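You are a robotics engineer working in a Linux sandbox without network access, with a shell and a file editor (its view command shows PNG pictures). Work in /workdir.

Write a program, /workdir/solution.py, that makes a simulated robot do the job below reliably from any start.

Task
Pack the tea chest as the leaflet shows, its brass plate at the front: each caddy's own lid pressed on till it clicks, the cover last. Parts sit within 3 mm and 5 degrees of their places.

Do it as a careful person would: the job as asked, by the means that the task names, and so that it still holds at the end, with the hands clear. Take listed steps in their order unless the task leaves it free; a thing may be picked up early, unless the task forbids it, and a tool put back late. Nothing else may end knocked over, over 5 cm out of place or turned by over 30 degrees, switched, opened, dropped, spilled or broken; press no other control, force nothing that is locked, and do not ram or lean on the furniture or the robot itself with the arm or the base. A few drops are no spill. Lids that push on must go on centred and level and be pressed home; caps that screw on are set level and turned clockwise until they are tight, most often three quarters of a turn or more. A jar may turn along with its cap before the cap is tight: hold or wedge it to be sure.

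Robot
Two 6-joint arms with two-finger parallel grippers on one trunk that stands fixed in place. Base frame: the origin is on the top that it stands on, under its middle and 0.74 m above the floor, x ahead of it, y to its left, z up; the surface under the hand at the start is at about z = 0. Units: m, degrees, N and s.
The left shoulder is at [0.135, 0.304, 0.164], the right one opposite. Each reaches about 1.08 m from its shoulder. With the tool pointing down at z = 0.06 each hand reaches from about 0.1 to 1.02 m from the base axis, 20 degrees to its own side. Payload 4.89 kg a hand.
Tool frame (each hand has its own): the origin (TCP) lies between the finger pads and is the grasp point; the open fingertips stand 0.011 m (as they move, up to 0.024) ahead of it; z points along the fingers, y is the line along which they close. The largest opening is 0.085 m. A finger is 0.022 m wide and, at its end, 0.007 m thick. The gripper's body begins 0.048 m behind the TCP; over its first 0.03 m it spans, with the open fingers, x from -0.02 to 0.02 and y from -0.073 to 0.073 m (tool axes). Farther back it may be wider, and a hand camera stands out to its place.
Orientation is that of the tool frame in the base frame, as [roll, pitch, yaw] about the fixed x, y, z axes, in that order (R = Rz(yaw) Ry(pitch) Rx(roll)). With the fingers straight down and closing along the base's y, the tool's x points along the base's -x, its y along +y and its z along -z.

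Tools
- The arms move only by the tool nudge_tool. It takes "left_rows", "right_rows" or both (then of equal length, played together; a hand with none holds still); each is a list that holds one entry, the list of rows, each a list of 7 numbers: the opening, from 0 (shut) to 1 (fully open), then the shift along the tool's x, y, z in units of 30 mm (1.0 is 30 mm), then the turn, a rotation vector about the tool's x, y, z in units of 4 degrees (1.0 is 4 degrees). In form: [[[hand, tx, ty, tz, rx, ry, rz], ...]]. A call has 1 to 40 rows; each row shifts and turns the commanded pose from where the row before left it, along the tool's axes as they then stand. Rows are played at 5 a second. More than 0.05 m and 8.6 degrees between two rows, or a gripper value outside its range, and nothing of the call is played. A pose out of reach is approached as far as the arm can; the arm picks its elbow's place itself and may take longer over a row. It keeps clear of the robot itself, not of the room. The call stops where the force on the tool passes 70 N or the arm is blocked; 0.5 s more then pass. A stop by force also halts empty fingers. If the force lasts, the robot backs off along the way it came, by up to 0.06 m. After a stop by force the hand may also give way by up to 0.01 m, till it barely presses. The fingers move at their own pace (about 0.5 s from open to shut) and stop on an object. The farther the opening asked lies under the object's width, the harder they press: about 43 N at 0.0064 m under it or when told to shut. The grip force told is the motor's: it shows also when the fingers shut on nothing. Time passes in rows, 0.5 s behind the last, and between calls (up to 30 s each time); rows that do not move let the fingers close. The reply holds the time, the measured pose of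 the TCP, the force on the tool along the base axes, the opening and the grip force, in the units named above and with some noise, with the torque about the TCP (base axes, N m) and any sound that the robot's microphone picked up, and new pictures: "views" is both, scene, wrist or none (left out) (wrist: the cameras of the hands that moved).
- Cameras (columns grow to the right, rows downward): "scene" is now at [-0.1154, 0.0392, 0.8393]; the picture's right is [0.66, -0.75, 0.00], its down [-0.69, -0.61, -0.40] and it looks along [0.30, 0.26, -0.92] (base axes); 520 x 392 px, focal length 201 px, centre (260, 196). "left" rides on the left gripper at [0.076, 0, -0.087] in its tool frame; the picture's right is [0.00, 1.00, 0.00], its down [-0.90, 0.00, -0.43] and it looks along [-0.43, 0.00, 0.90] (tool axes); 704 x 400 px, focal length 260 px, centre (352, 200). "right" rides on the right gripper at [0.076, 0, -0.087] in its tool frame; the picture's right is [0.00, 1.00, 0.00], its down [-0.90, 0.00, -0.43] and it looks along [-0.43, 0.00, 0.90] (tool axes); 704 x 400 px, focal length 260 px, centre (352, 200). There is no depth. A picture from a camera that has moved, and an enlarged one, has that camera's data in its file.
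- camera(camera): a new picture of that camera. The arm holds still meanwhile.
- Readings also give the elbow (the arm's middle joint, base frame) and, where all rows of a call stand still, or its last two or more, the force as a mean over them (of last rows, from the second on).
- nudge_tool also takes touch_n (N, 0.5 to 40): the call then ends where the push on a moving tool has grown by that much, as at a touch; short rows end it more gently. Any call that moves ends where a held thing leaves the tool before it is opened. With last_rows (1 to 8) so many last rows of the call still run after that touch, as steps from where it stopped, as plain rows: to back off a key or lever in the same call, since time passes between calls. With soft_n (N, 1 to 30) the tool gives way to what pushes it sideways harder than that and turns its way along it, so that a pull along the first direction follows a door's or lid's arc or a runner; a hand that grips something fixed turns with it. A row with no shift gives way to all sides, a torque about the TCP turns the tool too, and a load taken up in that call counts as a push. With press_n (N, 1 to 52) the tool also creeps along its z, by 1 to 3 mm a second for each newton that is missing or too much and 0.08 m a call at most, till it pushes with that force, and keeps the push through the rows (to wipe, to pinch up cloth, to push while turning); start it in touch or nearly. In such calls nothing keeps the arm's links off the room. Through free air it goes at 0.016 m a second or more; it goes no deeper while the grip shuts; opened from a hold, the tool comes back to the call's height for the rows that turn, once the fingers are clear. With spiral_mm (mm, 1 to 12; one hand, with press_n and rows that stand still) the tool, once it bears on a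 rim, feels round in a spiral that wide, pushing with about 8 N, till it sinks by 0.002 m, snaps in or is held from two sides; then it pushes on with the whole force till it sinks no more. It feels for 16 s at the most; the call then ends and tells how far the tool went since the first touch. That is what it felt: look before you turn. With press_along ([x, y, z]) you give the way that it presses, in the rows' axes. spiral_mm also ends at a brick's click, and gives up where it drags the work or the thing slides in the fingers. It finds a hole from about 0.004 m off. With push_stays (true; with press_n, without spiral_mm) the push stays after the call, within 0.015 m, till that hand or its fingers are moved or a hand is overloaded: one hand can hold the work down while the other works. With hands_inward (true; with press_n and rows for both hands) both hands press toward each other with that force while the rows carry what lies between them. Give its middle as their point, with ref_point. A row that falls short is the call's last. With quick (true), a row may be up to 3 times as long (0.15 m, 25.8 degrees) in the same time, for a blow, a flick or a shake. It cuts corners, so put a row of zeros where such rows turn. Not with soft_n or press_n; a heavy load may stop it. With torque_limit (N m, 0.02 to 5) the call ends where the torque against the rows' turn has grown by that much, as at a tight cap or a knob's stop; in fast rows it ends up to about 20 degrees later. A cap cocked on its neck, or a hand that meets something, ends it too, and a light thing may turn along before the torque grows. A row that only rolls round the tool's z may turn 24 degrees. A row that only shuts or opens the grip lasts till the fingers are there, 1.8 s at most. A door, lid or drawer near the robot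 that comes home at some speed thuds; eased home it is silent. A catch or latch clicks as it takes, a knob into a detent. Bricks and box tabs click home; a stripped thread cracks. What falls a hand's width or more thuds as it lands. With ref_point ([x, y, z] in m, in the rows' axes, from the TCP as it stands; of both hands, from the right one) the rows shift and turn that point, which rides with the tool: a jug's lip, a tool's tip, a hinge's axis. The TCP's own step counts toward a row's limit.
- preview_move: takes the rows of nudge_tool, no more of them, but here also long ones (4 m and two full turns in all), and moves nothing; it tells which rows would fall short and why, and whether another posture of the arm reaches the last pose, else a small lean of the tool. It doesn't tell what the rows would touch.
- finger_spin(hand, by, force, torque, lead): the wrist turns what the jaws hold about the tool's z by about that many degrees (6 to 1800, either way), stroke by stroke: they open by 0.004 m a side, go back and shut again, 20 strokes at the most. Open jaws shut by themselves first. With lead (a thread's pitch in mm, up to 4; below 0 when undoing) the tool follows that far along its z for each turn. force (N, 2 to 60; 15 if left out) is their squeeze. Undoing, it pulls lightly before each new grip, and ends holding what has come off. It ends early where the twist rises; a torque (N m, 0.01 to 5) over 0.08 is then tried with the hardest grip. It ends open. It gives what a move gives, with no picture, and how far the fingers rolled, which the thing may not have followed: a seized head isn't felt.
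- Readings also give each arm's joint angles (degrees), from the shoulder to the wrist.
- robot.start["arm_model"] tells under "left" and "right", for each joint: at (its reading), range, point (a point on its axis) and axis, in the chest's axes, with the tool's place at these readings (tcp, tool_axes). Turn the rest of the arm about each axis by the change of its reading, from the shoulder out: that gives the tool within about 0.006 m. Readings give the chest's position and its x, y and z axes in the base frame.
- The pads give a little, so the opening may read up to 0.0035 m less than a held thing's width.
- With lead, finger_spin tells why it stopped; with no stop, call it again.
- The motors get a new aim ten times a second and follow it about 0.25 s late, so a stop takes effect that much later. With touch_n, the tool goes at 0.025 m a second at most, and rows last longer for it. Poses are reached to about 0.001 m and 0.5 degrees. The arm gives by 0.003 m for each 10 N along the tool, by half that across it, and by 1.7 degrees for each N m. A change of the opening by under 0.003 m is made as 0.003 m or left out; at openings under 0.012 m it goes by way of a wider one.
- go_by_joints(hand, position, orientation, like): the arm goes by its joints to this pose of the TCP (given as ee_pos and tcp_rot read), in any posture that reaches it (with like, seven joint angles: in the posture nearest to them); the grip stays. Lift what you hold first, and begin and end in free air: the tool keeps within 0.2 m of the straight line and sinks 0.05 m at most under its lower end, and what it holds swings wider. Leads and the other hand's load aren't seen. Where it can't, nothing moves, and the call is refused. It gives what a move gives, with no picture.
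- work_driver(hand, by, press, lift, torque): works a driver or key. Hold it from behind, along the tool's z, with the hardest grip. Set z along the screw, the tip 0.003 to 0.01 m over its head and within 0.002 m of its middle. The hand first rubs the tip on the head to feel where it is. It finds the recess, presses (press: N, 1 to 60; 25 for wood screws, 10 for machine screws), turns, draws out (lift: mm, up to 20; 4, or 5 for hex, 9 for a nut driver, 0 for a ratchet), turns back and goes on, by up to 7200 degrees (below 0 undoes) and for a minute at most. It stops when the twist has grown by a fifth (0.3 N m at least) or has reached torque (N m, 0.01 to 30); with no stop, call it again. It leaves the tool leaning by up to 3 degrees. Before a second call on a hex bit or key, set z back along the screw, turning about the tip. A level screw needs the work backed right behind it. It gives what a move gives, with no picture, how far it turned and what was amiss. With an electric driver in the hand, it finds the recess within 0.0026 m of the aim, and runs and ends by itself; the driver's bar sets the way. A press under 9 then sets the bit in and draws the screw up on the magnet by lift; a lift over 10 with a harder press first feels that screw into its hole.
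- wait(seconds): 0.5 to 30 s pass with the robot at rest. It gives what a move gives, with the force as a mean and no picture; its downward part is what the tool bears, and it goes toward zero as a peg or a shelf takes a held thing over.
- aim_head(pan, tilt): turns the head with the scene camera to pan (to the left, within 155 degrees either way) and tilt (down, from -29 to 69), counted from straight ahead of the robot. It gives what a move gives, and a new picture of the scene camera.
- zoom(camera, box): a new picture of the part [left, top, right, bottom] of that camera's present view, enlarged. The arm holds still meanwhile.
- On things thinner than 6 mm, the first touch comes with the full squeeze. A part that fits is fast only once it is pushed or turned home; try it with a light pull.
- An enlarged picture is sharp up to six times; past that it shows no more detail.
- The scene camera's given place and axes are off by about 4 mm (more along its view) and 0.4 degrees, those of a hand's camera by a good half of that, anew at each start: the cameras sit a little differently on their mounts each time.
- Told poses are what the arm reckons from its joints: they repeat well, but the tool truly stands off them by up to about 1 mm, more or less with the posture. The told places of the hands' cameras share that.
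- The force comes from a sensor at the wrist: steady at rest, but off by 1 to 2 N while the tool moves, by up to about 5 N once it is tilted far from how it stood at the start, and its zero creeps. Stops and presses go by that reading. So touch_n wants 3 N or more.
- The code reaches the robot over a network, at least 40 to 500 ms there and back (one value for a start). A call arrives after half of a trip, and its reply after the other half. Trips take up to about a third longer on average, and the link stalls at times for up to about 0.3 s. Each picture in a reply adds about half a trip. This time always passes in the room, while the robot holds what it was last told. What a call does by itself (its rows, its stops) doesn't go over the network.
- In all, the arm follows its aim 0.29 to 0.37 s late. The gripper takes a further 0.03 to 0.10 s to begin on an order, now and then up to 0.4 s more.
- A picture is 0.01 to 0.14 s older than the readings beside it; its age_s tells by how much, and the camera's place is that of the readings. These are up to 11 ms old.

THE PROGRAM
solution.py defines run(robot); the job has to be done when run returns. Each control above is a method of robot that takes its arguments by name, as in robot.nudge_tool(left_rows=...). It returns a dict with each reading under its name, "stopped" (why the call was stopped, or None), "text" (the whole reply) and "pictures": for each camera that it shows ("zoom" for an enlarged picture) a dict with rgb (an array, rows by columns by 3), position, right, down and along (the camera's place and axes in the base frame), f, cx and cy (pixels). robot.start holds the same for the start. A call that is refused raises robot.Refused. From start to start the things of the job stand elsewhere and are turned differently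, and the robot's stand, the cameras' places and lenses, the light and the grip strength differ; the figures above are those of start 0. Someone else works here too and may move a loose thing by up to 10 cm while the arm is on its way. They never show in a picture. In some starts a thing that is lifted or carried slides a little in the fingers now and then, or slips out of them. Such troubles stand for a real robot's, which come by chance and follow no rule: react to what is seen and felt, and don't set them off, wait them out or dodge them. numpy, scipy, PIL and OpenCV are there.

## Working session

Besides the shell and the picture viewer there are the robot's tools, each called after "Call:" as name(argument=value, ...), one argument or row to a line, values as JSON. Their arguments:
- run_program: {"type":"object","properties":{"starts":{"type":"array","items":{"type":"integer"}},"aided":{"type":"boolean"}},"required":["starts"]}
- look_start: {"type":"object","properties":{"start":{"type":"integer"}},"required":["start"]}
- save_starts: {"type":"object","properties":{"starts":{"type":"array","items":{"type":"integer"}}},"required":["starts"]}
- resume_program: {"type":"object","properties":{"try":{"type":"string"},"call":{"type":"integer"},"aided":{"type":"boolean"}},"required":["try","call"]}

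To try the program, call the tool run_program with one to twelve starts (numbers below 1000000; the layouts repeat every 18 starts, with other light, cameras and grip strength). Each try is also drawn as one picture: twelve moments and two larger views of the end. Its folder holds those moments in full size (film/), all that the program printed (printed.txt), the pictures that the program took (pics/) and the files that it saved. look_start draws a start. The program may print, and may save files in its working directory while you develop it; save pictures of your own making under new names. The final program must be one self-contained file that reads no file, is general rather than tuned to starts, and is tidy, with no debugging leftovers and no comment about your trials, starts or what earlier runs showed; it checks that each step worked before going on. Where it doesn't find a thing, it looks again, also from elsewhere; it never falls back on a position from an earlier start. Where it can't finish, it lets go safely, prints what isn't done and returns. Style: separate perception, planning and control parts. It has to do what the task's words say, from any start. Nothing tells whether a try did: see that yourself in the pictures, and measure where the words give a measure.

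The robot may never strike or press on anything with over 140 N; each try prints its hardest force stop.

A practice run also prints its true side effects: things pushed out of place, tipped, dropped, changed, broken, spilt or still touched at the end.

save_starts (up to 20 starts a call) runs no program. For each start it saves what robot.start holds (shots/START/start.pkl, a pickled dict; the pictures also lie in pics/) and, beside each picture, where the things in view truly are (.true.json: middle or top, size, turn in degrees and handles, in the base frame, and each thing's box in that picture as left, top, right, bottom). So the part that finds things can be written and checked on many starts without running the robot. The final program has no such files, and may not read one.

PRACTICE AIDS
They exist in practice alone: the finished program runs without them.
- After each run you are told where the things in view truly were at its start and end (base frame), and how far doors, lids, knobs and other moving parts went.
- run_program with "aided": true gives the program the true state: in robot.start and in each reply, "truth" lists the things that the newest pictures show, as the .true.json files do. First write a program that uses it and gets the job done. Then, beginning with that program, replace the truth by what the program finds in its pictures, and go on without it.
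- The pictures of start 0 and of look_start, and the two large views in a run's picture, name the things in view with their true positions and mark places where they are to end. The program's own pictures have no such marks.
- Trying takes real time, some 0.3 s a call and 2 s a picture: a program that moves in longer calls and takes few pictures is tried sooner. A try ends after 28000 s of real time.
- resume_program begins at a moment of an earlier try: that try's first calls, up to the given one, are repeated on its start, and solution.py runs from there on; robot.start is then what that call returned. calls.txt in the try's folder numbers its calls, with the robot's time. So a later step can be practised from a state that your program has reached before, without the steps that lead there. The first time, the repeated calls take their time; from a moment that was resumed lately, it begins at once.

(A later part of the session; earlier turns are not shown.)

Call:
run_program(
  starts=[90,98,103,106,79,108,109,110,111,112,113,114],
)

```text
start 90: the simulator could not run this start; take another

start 98: the program ran to its end; ended at 964 s after 690 calls; force stops 0; side effects: none; picture: runs/049_start98/film.png
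truly, at the start (base frame, m): long divider middle [0.337, 0.27, 0.026], turned -90.0 degrees; short divider middle [0.297, 0.27, 0.026], turned -90.0 degrees; short divider middle [0.257, 0.27, 0.026], turned -90.0 degrees; green tea caddy middle [0.332, -0.21, 0.03], turned -92.0 degrees; red tea caddy middle [0.135, -0.248, 0.03], turned -58.0 degrees; yellow tea caddy middle [0.334, -0.122, 0.03], turned -94.0 degrees; blue tea caddy middle [0.16, 0.001, 0.03], turned -124.0 degrees; white tea caddy middle [0.34, -0.317, 0.03], turned -63.0 degrees; black tea caddy middle [0.248, -0.237, 0.03], turned -98.0 degrees; chest cover middle [0.436, 0.26, 0.037], turned -93.0 degrees; green caddy lid middle [0.488, -0.223, 0.008], turned -86.0 degrees; red caddy lid middle [0.407, -0.118, 0.008], turned -91.0 degrees; yellow caddy lid middle [0.458, -0.053, 0.008], turned -92.0 degrees; blue caddy lid middle [0.405, -0.207, 0.008], turned -81.0 degrees; white caddy lid middle [0.476, -0.123, 0.008], turned -78.0 degrees; black caddy lid middle [0.47, 0.088, 0.008], turned 22.0 degrees
truly, at the end (base frame, m): long divider middle [0.337, 0.034, 0.03], turned -89.0 degrees; short divider middle [0.337, 0.063, 0.03], turned 0.0 degrees; short divider middle [0.338, 0.005, 0.03], turned 0.0 degrees; green tea caddy middle [0.366, 0.093, 0.038], turned -90.0 degrees; red tea caddy middle [0.367, 0.034, 0.038], turned -91.0 degrees; yellow tea caddy middle [0.368, -0.024, 0.038], turned -90.0 degrees; blue tea caddy middle [0.309, 0.092, 0.038], turned -89.0 degrees; white tea caddy middle [0.308, 0.035, 0.038], turned -90.0 degrees; chest cover middle [0.337, 0.034, 0.071], turned -90.0 degrees; green caddy lid middle [0.366, 0.093, 0.066], turned -36.0 degrees;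 red caddy lid middle [0.367, 0.034, 0.066], turned -1.0 degrees; yellow caddy lid middle [0.368, -0.024, 0.066], turned -2.0 degrees; blue caddy lid middle [0.309, 0.092, 0.066], turned -126.0 degrees; white caddy lid middle [0.308, 0.035, 0.066], turned -32.0 degrees; black caddy lid middle [0.309, -0.024, 0.066], turned -68.0 degrees; tea chest middle [0.337, 0.034, 0.021], turned -90.0 degrees
first short divider: it came to rest 18 mm above its seat
red lid: the red lid was not where it had been
The tea chest is packed.
16 done real 985 cpu 52 sim 964 calls 690 pics 93

start 103: the program ran to its end; ended at 975 s after 748 calls; force stops 0; side effects: none; picture: runs/049_start103/film.png
truly, at the start (base frame, m): long divider middle [0.287, 0.67, 0.026], turned -90.0 degrees; short divider middle [0.247, 0.67, 0.026], turned -90.0 degrees; short divider middle [0.207, 0.67, 0.026], turned -90.0 degrees; green tea caddy middle [0.297, 0.205, 0.03], turned -85.0 degrees; red tea caddy middle [0.129, 0.237, 0.03], turned -77.0 degrees; yellow tea caddy middle [0.298, 0.293, 0.03], turned -80.0 degrees; blue tea caddy middle [0.207, 0.266, 0.03], turned -92.0 degrees; white tea caddy middle [0.214, 0.084, 0.03], turned -101.0 degrees; black tea caddy middle [0.21, 0.181, 0.03], turned -80.0 degrees; chest cover middle [0.407, 0.68, 0.037], turned -90.0 degrees; green caddy lid middle [0.362, 0.125, 0.008], turned -96.0 degrees; red caddy lid middle [0.372, 0.283, 0.008], turned -83.0 degrees; yellow caddy lid middle [0.417, 0.356, 0.008], turned -82.0 degrees; blue caddy lid middle [0.429, 0.175, 0.008], turned -92.0 degrees; white caddy lid middle [0.442, 0.279, 0.008], turned -91.0 degrees; black caddy lid middle [0.404, 0.476, 0.008],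 turned -86.0 degrees
truly, at the end (base frame, m): long divider middle [0.29, 0.435, 0.03], turned -90.0 degrees; short divider middle [0.289, 0.463, 0.03], turned 180.0 degrees; short divider middle [0.29, 0.406, 0.03], turned 180.0 degrees; green tea caddy middle [0.32, 0.493, 0.038], turned -91.0 degrees; red tea caddy middle [0.319, 0.434, 0.038], turned -89.0 degrees; yellow tea caddy middle [0.318, 0.377, 0.038], turned -90.0 degrees; blue tea caddy middle [0.26, 0.493, 0.038], turned -91.0 degrees; black tea caddy middle [0.261, 0.377, 0.038], turned -90.0 degrees; chest cover middle [0.289, 0.435, 0.071], turned -90.0 degrees; green caddy lid middle [0.32, 0.493, 0.066], turned -51.0 degrees; red caddy lid middle [0.319, 0.434, 0.066], turned -38.0 degrees; yellow caddy lid middle [0.318, 0.377, 0.066], turned -37.0 degrees; blue caddy lid middle [0.26, 0.493, 0.066], turned -48.0 degrees; white caddy lid middle [0.26, 0.435, 0.066], turned -136.0 degrees; black caddy lid middle [0.261, 0.377, 0.066], turned -131.0 degrees; tea chest middle [0.289, 0.435, 0.021], turned -90.0 degrees
white caddy: the right arm stopped: stopped in row 2 (right hand): the force on the tool changed by as much as was asked; the commanded pose now lies on the row's line, as far along as the tool got
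The tea chest is packed.
16 done real 979 cpu 56 sim 975 calls 748 pics 98

start 106: the program ran to its end; ended at 1243 s after 719 calls; force stops 0; side effects: none; picture: runs/049_start106/film.png
truly, at the start (base frame, m): long divider middle [0.287, 0.22, 0.026], turned -90.0 degrees; short divider middle [0.247, 0.22, 0.026], turned -90.0 degrees; short divider middle [0.207, 0.22, 0.026], turned -90.0 degrees; green tea caddy middle [0.299, -0.256, 0.03], turned -84.0 degrees; red tea caddy middle [0.094, -0.239, 0.03], turned 127.0 degrees; yellow tea caddy middle [0.291, -0.187, 0.03], turned -94.0 degrees; blue tea caddy middle [0.128, -0.082, 0.03], turned -79.0 degrees; white tea caddy middle [0.254, -0.344, 0.03], turned -85.0 degrees; black tea caddy middle [0.18, -0.153, 0.03], turned -97.0 degrees; chest cover middle [0.376, 0.217, 0.037], turned -92.0 degrees; green caddy lid middle [0.444, -0.28, 0.008], turned -104.0 degrees; red caddy lid middle [0.38, -0.17, 0.008], turned -94.0 degrees; yellow caddy lid middle [0.45, -0.096, 0.008], turned -93.0 degrees; blue caddy lid middle [0.367, -0.25, 0.008], turned -90.0 degrees; white caddy lid middle [0.448, -0.177, 0.008], turned -85.0 degrees; black caddy lid middle [0.424, -0.028, 0.008], turned -82.0 degrees
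truly, at the end (base frame, m): long divider middle [0.286, -0.017, 0.03], turned 90.0 degrees; short divider middle [0.286, 0.012, 0.03], turned 180.0 degrees; short divider middle [0.286, -0.046, 0.03], turned -180.0 degrees; green tea caddy middle [0.316, 0.041, 0.038], turned -90.0 degrees; red tea caddy middle [0.316, -0.018, 0.038], turned -91.0 degrees; yellow tea caddy middle [0.316, -0.076, 0.038], turned -91.0 degrees; blue tea caddy middle [0.258, 0.041, 0.038], turned -91.0 degrees; white tea caddy middle [0.258, -0.018, 0.038], turned -90.0 degrees; black tea caddy middle [0.258, -0.075, 0.038], turned -90.0 degrees; chest cover middle [0.286, -0.017, 0.071], turned -90.0 degrees; green caddy lid middle [0.316, 0.041, 0.066], turned -149.0 degrees; red caddy lid middle [0.316, -0.018, 0.066], turned -50.0 degrees; yellow caddy lid middle [0.316, -0.076, 0.066], turned -3.0 degrees; blue caddy lid middle [0.258, 0.041, 0.066], turned -45.0 degrees; white caddy lid middle [0.258, -0.018, 0.066], turned -40.0 degrees; black caddy lid middle [0.258, -0.075, 0.066], turned -36.0 degrees
long divider: the left arm stopped: stopped in row 2 (left hand): the held thing left the tool; the commanded pose is now the measured one
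The tea chest is packed.
16 done real 1204 cpu 139 sim 1243 calls 719 pics 109

start 79: the program ran to its end; ended at 1434 s after 889 calls; force stops 0; side effects: none; picture: runs/049_start79/film.png
truly, at the start (base frame, m): long divider middle [0.287, 0.67, 0.026], turned -90.0 degrees; short divider middle [0.247, 0.67, 0.026], turned -90.0 degrees; short divider middle [0.207, 0.67, 0.026], turned -90.0 degrees; green tea caddy middle [0.302, 0.204, 0.03], turned -95.0 degrees; red tea caddy middle [0.091, 0.168, 0.03], turned -69.0 degrees; yellow tea caddy middle [0.298, 0.285, 0.03], turned -81.0 degrees; blue tea caddy middle [0.156, 0.3, 0.03], turned -79.0 degrees; white tea caddy middle [0.266, 0.124, 0.03], turned -54.0 degrees; black tea caddy middle [0.188, 0.172, 0.03], turned -88.0 degrees; chest cover middle [0.385, 0.643, 0.037], turned -90.0 degrees; green caddy lid middle [0.442, 0.133, 0.008], turned -92.0 degrees; red caddy lid middle [0.375, 0.285, 0.008], turned -8.0 degrees; yellow caddy lid middle [0.408, 0.355, 0.008], turned 92.0 degrees; blue caddy lid middle [0.392, 0.203, 0.008], turned -90.0 degrees; white caddy lid middle [0.448, 0.271, 0.008], turned -96.0 degrees; black caddy lid middle [0.405, 0.43, 0.008], turned -111.0 degrees
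truly, at the end (base frame, m): long divider middle [0.29, 0.437, 0.03], turned 90.0 degrees; short divider middle [0.29, 0.466, 0.03], turned -180.0 degrees; short divider middle [0.29, 0.408, 0.03], turned 180.0 degrees; green tea caddy middle [0.318, 0.495, 0.038], turned -91.0 degrees; red tea caddy middle [0.318, 0.437, 0.038], turned -91.0 degrees; yellow tea caddy middle [0.318, 0.38, 0.038], turned -90.0 degrees; blue tea caddy middle [0.26, 0.495, 0.038], turned -91.0 degrees; black tea caddy middle [0.26, 0.38, 0.038], turned -90.0 degrees; chest cover middle [0.29, 0.438, 0.071], turned -90.0 degrees; green caddy lid middle [0.318, 0.495, 0.066], turned -47.0 degrees; red caddy lid middle [0.318, 0.437, 0.066], turned -8.0 degrees; yellow caddy lid middle [0.318, 0.38, 0.066], turned 138.0 degrees; blue caddy lid middle [0.26, 0.495, 0.066], turned -152.0 degrees; white caddy lid middle [0.26, 0.438, 0.066], turned -142.0 degrees; black caddy lid middle [0.26, 0.38, 0.066], turned -156.0 degrees; tea chest middle [0.289, 0.437, 0.021], turned -90.0 degrees
blue caddy: the fingers did not close on it
blue lid: the blue lid was not where it had been
The tea chest is packed.
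16 done real 1315 cpu 79 sim 1434 calls 889 pics 124

start 108: the program ran to its end; ended at 1127 s after 756 calls; force stops 0; side effects: none; picture: runs/049_start108/film.png
truly, at the start (base frame, m): short divider middle [0.157, 0.62, 0.026], turned -90.0 degrees; green tea caddy middle [0.223, 0.137, 0.03], turned -2.0 degrees; red tea caddy middle [0.061, 0.156, 0.03], turned 16.0 degrees; yellow tea caddy middle [0.242, 0.204, 0.03], turned -90.0 degrees; blue tea caddy middle [0.101, 0.233, 0.03], turned -81.0 degrees; white tea caddy middle [0.183, 0.057, 0.03], turned -105.0 degrees; black tea caddy middle [0.134, 0.147, 0.03], turned -99.0 degrees; chest cover middle [0.338, 0.669, 0.037], turned -96.0 degrees; green caddy lid middle [0.288, 0.023, 0.008], turned -91.0 degrees; red caddy lid middle [0.31, 0.221, 0.008], turned -100.0 degrees; yellow caddy lid middle [0.374, 0.298, 0.008], turned -9.0 degrees; blue caddy lid middle [0.38, 0.133, 0.008], turned -95.0 degrees; white caddy lid middle [0.392, 0.22, 0.008], turned -87.0 degrees; black caddy lid middle [0.374, 0.388, 0.008], turned -83.0 degrees; leaflet middle [0.543, -0.065, 0.133], turned -90.0 degrees; leaflet middle [0.537, 0.42, 0.133], turned -90.0 degrees
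truly, at the end (base frame, m): long divider middle [0.239, 0.384, 0.03], turned 90.0 degrees; short divider middle [0.239, 0.414, 0.03], turned -180.0 degrees; short divider middle [0.238, 0.355, 0.03], turned 180.0 degrees; green tea caddy middle [0.268, 0.444, 0.038], turned -90.0 degrees; red tea caddy middle [0.267, 0.386, 0.038], turned -92.0 degrees; yellow tea caddy middle [0.268, 0.326, 0.038], turned -91.0 degrees; blue tea caddy middle [0.209, 0.442, 0.038], turned -89.0 degrees; white tea caddy middle [0.21, 0.385, 0.038], turned -90.0 degrees; chest cover middle [0.239, 0.385, 0.071], turned -90.0 degrees; green caddy lid middle [0.268, 0.444, 0.066], turned -137.0 degrees; red caddy lid middle [0.267, 0.386, 0.066], turned -56.0 degrees; yellow caddy lid middle [0.268, 0.326, 0.066], turned -54.0 degrees; blue caddy lid middle [0.209, 0.442, 0.066], turned 41.0 degrees; white caddy lid middle [0.21, 0.385, 0.066], turned -42.0 degrees; black caddy lid middle [0.21, 0.328, 0.066], turned -37.0 degrees; tea chest middle [0.238, 0.385, 0.021], turned -90.0 degrees
blue lid: the right arm stopped: stopped in row 5 (left hand): the arm was blocked (arm near the other arm); the commanded pose is now the measured one
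The tea chest is packed.
16 done real 1083 cpu 35 sim 1127 calls 756 pics 96

start 109: the program ran to its end; ended at 896 s after 670 calls; force stops 0; side effects: none; picture: runs/049_start109/film.png
truly, at the start (base frame, m): long divider middle [0.287, 0.62, 0.026], turned -90.0 degrees; short divider middle [0.247, 0.62, 0.026], turned -90.0 degrees; short divider middle [0.207, 0.62, 0.026], turned -90.0 degrees; green tea caddy middle [0.289, 0.148, 0.03], turned -81.0 degrees; red tea caddy middle [0.122, 0.161, 0.03], turned -88.0 degrees; yellow tea caddy middle [0.291, 0.241, 0.03], turned -83.0 degrees; blue tea caddy middle [0.162, 0.347, 0.03], turned -84.0 degrees; white tea caddy middle [0.202, 0.036, 0.03], turned -119.0 degrees; black tea caddy middle [0.197, 0.146, 0.03], turned -78.0 degrees; chest cover middle [0.414, 0.61, 0.037], turned -95.0 degrees; green caddy lid middle [0.299, 0.019, 0.008], turned -52.0 degrees; red caddy lid middle [0.375, 0.225, 0.008], turned -101.0 degrees; yellow caddy lid middle [0.433, 0.304, 0.008], turned -103.0 degrees; blue caddy lid middle [0.393, 0.149, 0.008], turned -95.0 degrees; white caddy lid middle [0.457, 0.225, 0.008], turned -81.0 degrees; black caddy lid middle [0.434, 0.453, 0.008], turned -110.0 degrees
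truly, at the end (base frame, m): long divider middle [0.29, 0.383, 0.03], turned 90.0 degrees; short divider middle [0.29, 0.412, 0.03], turned -180.0 degrees; short divider middle [0.29, 0.354, 0.03], turned 180.0 degrees; green tea caddy middle [0.319, 0.441, 0.038], turned -91.0 degrees; red tea caddy middle [0.319, 0.384, 0.038], turned -89.0 degrees; yellow tea caddy middle [0.32, 0.326, 0.038], turned -90.0 degrees; blue tea caddy middle [0.262, 0.441, 0.038], turned -91.0 degrees; white tea caddy middle [0.261, 0.383, 0.038], turned -90.0 degrees; black tea caddy middle [0.262, 0.326, 0.038], turned -91.0 degrees; chest cover middle [0.29, 0.383, 0.071], turned -90.0 degrees; green caddy lid middle [0.319, 0.441, 0.066], turned -7.0 degrees; red caddy lid middle [0.319, 0.384, 0.066], turned 170.0 degrees; yellow caddy lid middle [0.32, 0.326, 0.066], turned -147.0 degrees; blue caddy lid middle [0.262, 0.441, 0.066], turned -52.0 degrees; white caddy lid middle [0.261, 0.383, 0.066], turned -36.0 degrees; black caddy lid middle [0.262, 0.326, 0.066], turned 160.0 degrees
The tea chest is packed.
16 done real 894 cpu 32 sim 896 calls 670 pics 86

start 110: the program ran to its end; ended at 1092 s after 751 calls; force stops 0; side effects: none; picture: runs/049_start110/film.png
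truly, at the start (base frame, m): green tea caddy middle [0.294, 0.144, 0.03], turned -80.0 degrees; red tea caddy middle [0.108, 0.195, 0.03], turned -62.0 degrees; yellow tea caddy middle [0.293, 0.239, 0.03], turned -93.0 degrees; blue tea caddy middle [0.209, 0.233, 0.03], turned -73.0 degrees; white tea caddy middle [0.227, 0.048, 0.03], turned -38.0 degrees; black tea caddy middle [0.214, 0.139, 0.03], turned -77.0 degrees; chest cover middle [0.384, 0.649, 0.037], turned -83.0 degrees; green caddy lid middle [0.333, 0.067, 0.008], turned -80.0 degrees; red caddy lid middle [0.36, 0.233, 0.008], turned -85.0 degrees; yellow caddy lid middle [0.429, 0.311, 0.008], turned -87.0 degrees; blue caddy lid middle [0.397, 0.147, 0.008], turned -80.0 degrees; white caddy lid middle [0.445, 0.223, 0.008], turned -72.0 degrees; black caddy lid middle [0.408, 0.477, 0.008], turned -116.0 degrees; leaflet middle [0.596, 0.438, 0.133], turned -91.0 degrees; leaflet middle [0.593, -0.065, 0.133], turned -90.0 degrees; tea glass middle [0.445, -0.125, 0.053], turned -90.0 degrees
truly, at the end (base frame, m): long divider middle [0.289, 0.383, 0.03], turned 90.0 degrees; short divider middle [0.289, 0.412, 0.03], turned -180.0 degrees; short divider middle [0.289, 0.354, 0.03], turned 180.0 degrees; green tea caddy middle [0.318, 0.442, 0.038], turned -91.0 degrees; red tea caddy middle [0.318, 0.384, 0.038], turned -90.0 degrees; yellow tea caddy middle [0.318, 0.325, 0.038], turned -90.0 degrees; blue tea caddy middle [0.259, 0.443, 0.038], turned -91.0 degrees; white tea caddy middle [0.26, 0.383, 0.038], turned -91.0 degrees; black tea caddy middle [0.26, 0.326, 0.038], turned -90.0 degrees; chest cover middle [0.289, 0.383, 0.071], turned -90.0 degrees; green caddy lid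 middle [0.318, 0.442, 0.066], turned -124.0 degrees; red caddy lid middle [0.318, 0.384, 0.066], turned 4.0 degrees; yellow caddy lid middle [0.318, 0.325, 0.066], turned -132.0 degrees; blue caddy lid middle [0.259, 0.443, 0.066], turned -126.0 degrees; white caddy lid middle [0.26, 0.383, 0.066], turned -28.0 degrees; black caddy lid middle [0.26, 0.326, 0.066], turned -160.0 degrees
black lid: no arm can centre it
black lid: no arm can centre it
cover: the cover was not where it had been
The tea chest is packed.
16 done real 1092 cpu 82 sim 1092 calls 751 pics 107

start 111: the program ran to its end; ended at 1016 s after 804 calls; force stops 0; side effects: none; picture: runs/049_start111/film.png
truly, at the start (base frame, m): long divider middle [0.287, 0.22, 0.026], turned -90.0 degrees; short divider middle [0.247, 0.22, 0.026], turned -90.0 degrees; short divider middle [0.207, 0.22, 0.026], turned -90.0 degrees; green tea caddy middle [0.292, -0.246, 0.03], turned -93.0 degrees; red tea caddy middle [0.114, -0.221, 0.03], turned -59.0 degrees; yellow tea caddy middle [0.293, -0.151, 0.03], turned -89.0 degrees; blue tea caddy middle [0.148, -0.084, 0.03], turned -125.0 degrees; white tea caddy middle [0.192, -0.337, 0.03], turned -92.0 degrees; black tea caddy middle [0.206, -0.162, 0.03], turned -106.0 degrees; chest cover middle [0.394, 0.247, 0.037], turned -82.0 degrees; green caddy lid middle [0.356, -0.374, 0.008], turned -74.0 degrees; red caddy lid middle [0.364, -0.178, 0.008], turned -91.0 degrees; yellow caddy lid middle [0.43, -0.1, 0.008], turned -98.0 degrees; blue caddy lid middle [0.366, -0.298, 0.008], turned -72.0 degrees; white caddy lid middle [0.442, -0.217, 0.008], turned -91.0 degrees; black caddy lid middle [0.403, 0.06, 0.008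], turned -62.0 degrees
truly, at the end (base frame, m): long divider middle [0.286, -0.014, 0.03], turned -90.0 degrees; short divider middle [0.286, 0.015, 0.03], turned 180.0 degrees; short divider middle [0.286, -0.044, 0.03], turned 180.0 degrees; green tea caddy middle [0.315, 0.044, 0.038], turned -92.0 degrees; red tea caddy middle [0.316, -0.014, 0.038], turned -89.0 degrees; yellow tea caddy middle [0.314, -0.073, 0.038], turned -91.0 degrees; blue tea caddy middle [0.257, 0.043, 0.038], turned -89.0 degrees; white tea caddy middle [0.258, -0.015, 0.038], turned -90.0 degrees; black tea caddy middle [0.257, -0.074, 0.038], turned -91.0 degrees; chest cover middle [0.285, -0.015, 0.071], turned -90.0 degrees; green caddy lid middle [0.315, 0.044, 0.066], turned -75.0 degrees; red caddy lid middle [0.316, -0.014, 0.066], turned -137.0 degrees; yellow caddy lid middle [0.314, -0.073, 0.066], turned -54.0 degrees; blue caddy lid middle [0.257, 0.043, 0.066], turned -116.0 degrees; white caddy lid middle [0.258, -0.015, 0.066], turned -46.0 degrees; black caddy lid middle [0.257, -0.074, 0.066], turned -17.0 degrees
green caddy: the right arm stopped: stopped in row 2 (right hand): the held thing left the tool; the commanded pose is now the measured one
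The tea chest is packed.
16 done real 1163 cpu 183 sim 1016 calls 804 pics 105

start 112: the program ran to its end; ended at 921 s after 673 calls; force stops 0; side effects: none; picture: runs/049_start112/film.png
truly, at the start (base frame, m): long divider middle [0.287, 0.22, 0.026], turned -90.0 degrees; short divider middle [0.247, 0.22, 0.026], turned -90.0 degrees; short divider middle [0.207, 0.22, 0.026], turned -90.0 degrees; green tea caddy middle [0.285, -0.24, 0.03], turned -86.0 degrees; yellow tea caddy middle [0.285, -0.168, 0.03], turned -99.0 degrees; blue tea caddy middle [0.135, -0.069, 0.03], turned -78.0 degrees; white tea caddy middle [0.273, -0.34, 0.03], turned -104.0 degrees; black tea caddy middle [0.2, -0.18, 0.03], turned -121.0 degrees; chest cover middle [0.4, 0.222, 0.037], turned -92.0 degrees; green caddy lid middle [0.457, -0.308, 0.008], turned -89.0 degrees; red caddy lid middle [0.366, -0.166, 0.008], turned -91.0 degrees; yellow caddy lid middle [0.436, -0.112, 0.008], turned -81.0 degrees; blue caddy lid middle [0.374, -0.271, 0.008], turned -87.0 degrees; white caddy lid middle [0.435, -0.183, 0.008], turned -99.0 degrees; black caddy lid middle [0.413, -0.014, 0.008], turned -71.0 degrees; leaflet middle [0.588, -0.015, 0.133], turned -90.0 degrees
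truly, at the end (base frame, m): long divider middle [0.289, -0.014, 0.03], turned -90.0 degrees; short divider middle [0.289, 0.014, 0.03], turned 0.0 degrees; short divider middle [0.29, -0.043, 0.03], turned 0.0 degrees; green tea caddy middle [0.319, 0.043, 0.038], turned -90.0 degrees; red tea caddy middle [0.318, -0.015, 0.038], turned -90.0 degrees; yellow tea caddy middle [0.319, -0.073, 0.038], turned -91.0 degrees; blue tea caddy middle [0.262, 0.043, 0.038], turned -89.0 degrees; white tea caddy middle [0.261, -0.016, 0.038], turned -90.0 degrees; chest cover middle [0.289, -0.015, 0.071], turned -90.0 degrees; green caddy lid middle [0.319, 0.043, 0.066], turned -44.0 degrees; red caddy lid middle [0.318, -0.015, 0.066], turned -91.0 degrees; yellow caddy lid middle [0.319, -0.073, 0.066], turned -158.0 degrees; blue caddy lid middle [0.262, 0.043, 0.066], turned -131.0 degrees; white caddy lid middle [0.261, -0.016, 0.066], turned -144.0 degrees; black caddy lid middle [0.26, -0.074, 0.066], turned -27.0 degrees; tea chest middle [0.289, -0.014, 0.021], turned -90.0 degrees
yellow lid: the left arm stopped: stopped in row 2 (left hand): the force on the tool changed by as much as was asked; the commanded pose now lies on the row's line, as far along as the tool got
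The tea chest is packed.
16 done real 943 cpu 52 sim 921 calls 673 pics 94

start 113: the program ran to its end; ended at 853 s after 704 calls; force stops 0; side effects: none; picture: runs/049_start113/film.png
truly, at the start (base frame, m): long divider middle [0.287, 0.22, 0.026], turned -90.0 degrees; short divider middle [0.247, 0.22, 0.026], turned -90.0 degrees; short divider middle [0.207, 0.22, 0.026], turned -90.0 degrees; green tea caddy middle [0.298, -0.258, 0.03], turned -83.0 degrees; red tea caddy middle [0.119, -0.219, 0.03], turned -73.0 degrees; yellow tea caddy middle [0.282, -0.177, 0.03], turned -89.0 degrees; blue tea caddy middle [0.118, -0.109, 0.03], turned -86.0 degrees; white tea caddy middle [0.293, -0.344, 0.03], turned -92.0 degrees; black tea caddy middle [0.196, -0.16, 0.03], turned -68.0 degrees; chest cover middle [0.383, 0.329, 0.037], turned 93.0 degrees; green caddy lid middle [0.367, -0.345, 0.008], turned -83.0 degrees; red caddy lid middle [0.383, -0.182, 0.008], turned -92.0 degrees; yellow caddy lid middle [0.443, -0.1, 0.008], turned 172.0 degrees; blue caddy lid middle [0.4, -0.269, 0.008], turned -98.0 degrees; white caddy lid middle [0.447, -0.18, 0.008], turned -90.0 degrees; black caddy lid middle [0.44, -0.007, 0.008], turned -105.0 degrees
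truly, at the end (base frame, m): long divider middle [0.289, -0.015, 0.03], turned -90.0 degrees; short divider middle [0.289, 0.014, 0.03], turned 0.0 degrees; short divider middle [0.289, -0.044, 0.03], turned 0.0 degrees; green tea caddy middle [0.318, 0.043, 0.038], turned -91.0 degrees; red tea caddy middle [0.319, -0.016, 0.038], turned -91.0 degrees; yellow tea caddy middle [0.318, -0.073, 0.038], turned -89.0 degrees; blue tea caddy middle [0.26, 0.043, 0.038], turned -91.0 degrees; white tea caddy middle [0.26, -0.016, 0.038], turned -90.0 degrees; black tea caddy middle [0.261, -0.074, 0.038], turned -90.0 degrees; chest cover middle [0.288, -0.014, 0.071], turned 90.0 degrees; green caddy lid middle [0.318, 0.043, 0.066], turned -113.0 degrees; red caddy lid middle [0.319, -0.016, 0.066], turned -137.0 degrees; yellow caddy lid middle [0.318, -0.073, 0.066], turned 127.0 degrees; blue caddy lid middle [0.26, 0.043, 0.066], turned -53.0 degrees; white caddy lid middle [0.26, -0.016, 0.066], turned -134.0 degrees; black caddy lid middle [0.261, -0.074, 0.066], turned -149.0 degrees
green lid: the left arm stopped: stopped in row 2 (left hand): the force on the tool changed by as much as was asked; the commanded pose now lies on the row's line, as far along as the tool got
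The tea chest is packed.
16 done real 887 cpu 63 sim 853 calls 704 pics 104

start 114: the program ran to its end; ended at 870 s after 653 calls; force stops 0; side effects: none; picture: runs/049_start114/film.png
truly, at the start (base frame, m): long divider middle [0.287, 0.22, 0.026], turned -90.0 degrees; short divider middle [0.247, 0.22, 0.026], turned -90.0 degrees; short divider middle [0.207, 0.22, 0.026], turned -90.0 degrees; green tea caddy middle [0.29, -0.244, 0.03], turned -85.0 degrees; red tea caddy middle [0.067, -0.197, 0.03], turned -17.0 degrees; yellow tea caddy middle [0.281, -0.16, 0.03], turned -80.0 degrees; blue tea caddy middle [0.115, -0.113, 0.03], turned -102.0 degrees; white tea caddy middle [0.198, -0.363, 0.03], turned -65.0 degrees; black tea caddy middle [0.167, -0.228, 0.03], turned -115.0 degrees; chest cover middle [0.374, 0.201, 0.037], turned -90.0 degrees; green caddy lid middle [0.396, -0.34, 0.008], turned -120.0 degrees; red caddy lid middle [0.372, -0.176, 0.008], turned -83.0 degrees; yellow caddy lid middle [0.412, -0.1, 0.008], turned -90.0 degrees; blue caddy lid middle [0.444, -0.254, 0.008], turned -64.0 degrees; white caddy lid middle [0.447, -0.18, 0.008], turned -90.0 degrees; black caddy lid middle [0.423, -0.02, 0.008], turned 164.0 degrees
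truly, at the end (base frame, m): long divider middle [0.286, -0.015, 0.03], turned -90.0 degrees; short divider middle [0.286, 0.014, 0.03], turned 180.0 degrees; short divider middle [0.285, -0.044, 0.03], turned 180.0 degrees; green tea caddy middle [0.316, 0.042, 0.038], turned -90.0 degrees; red tea caddy middle [0.315, -0.015, 0.038], turned -91.0 degrees; yellow tea caddy middle [0.315, -0.073, 0.038], turned -91.0 degrees; blue tea caddy middle [0.258, 0.043, 0.038], turned -89.0 degrees; white tea caddy middle [0.258, -0.016, 0.038], turned -90.0 degrees; black tea caddy middle [0.258, -0.075, 0.038], turned -90.0 degrees; chest cover middle [0.286, -0.015, 0.071], turned -90.0 degrees; green caddy lid middle [0.316, 0.042, 0.066], turned -76.0 degrees; red caddy lid middle [0.316, -0.015, 0.067], turned -38.0 degrees; yellow caddy lid middle [0.315, -0.073, 0.066], turned -45.0 degrees; blue caddy lid middle [0.258, 0.043, 0.066], turned -65.0 degrees; white caddy lid middle [0.258, -0.016, 0.066], turned -45.0 degrees; black caddy lid middle [0.258, -0.075, 0.066], turned -152.0 degrees
The tea chest is packed.
16 done real 873 cpu 35 sim 870 calls 653 pics 91
```

```bash
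cd /workdir; ls runs | tail -15; wc -l src/*.py; cat dev/lg.sh; cat dev/build.sh
```

```text
047_start98
047_start99
048_start103
049_start103
049_start106
049_start108
049_start109
049_start110
049_start111
049_start112
049_start113
049_start114
049_start79
049_start90
049_start98
    20 src/00_header.py
    72 src/10_geometry.py
   105 src/20_shapes.py
   137 src/30_kit.py
   223 src/40_perception.py
   289 src/45_finding.py
   238 src/46_fallen.py
   502 src/50_planning.py
   284 src/60_control.py
   681 src/70_job.py
  2551 total
#!/bin/bash
# dev/lg.sh RUN [from-call] [lines]
grep -v "^\[[0-9]* [0-9]*s\]       at\|picture#\|SETBACK install\|\] install\|\] locate\|\] mislay\|\] examine\|\] grasp\|\] bring_over\|\] set_down\|\] check_seated\|\] miss_from\|\] plan \|preview" /workdir/runs/$1/log.txt | awk -v f=${2:-0} '{n=substr($1,2)+0} n>=f' | sed 's/ divider//g; s/  */ /g; s/righting/R/; s/goal tilt/gt/; s/moved\[[^]]*\]//; s/stopped stopped in/stop/; s/the force on the tool changed by as much as was asked.*heard/touch/' | awk '!($3=="fit_held"||$4=="fit_held")||$3!=p{print} {p=$3}' | head -${3:-70} | cut -c1-170
#!/bin/bash
cd /workdir; cat src/*.py > solution.py; [ "$1" = dev ] && cat dev/hook.py >> solution.py; python3 -m py_compile solution.py && wc -l solution.py
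```

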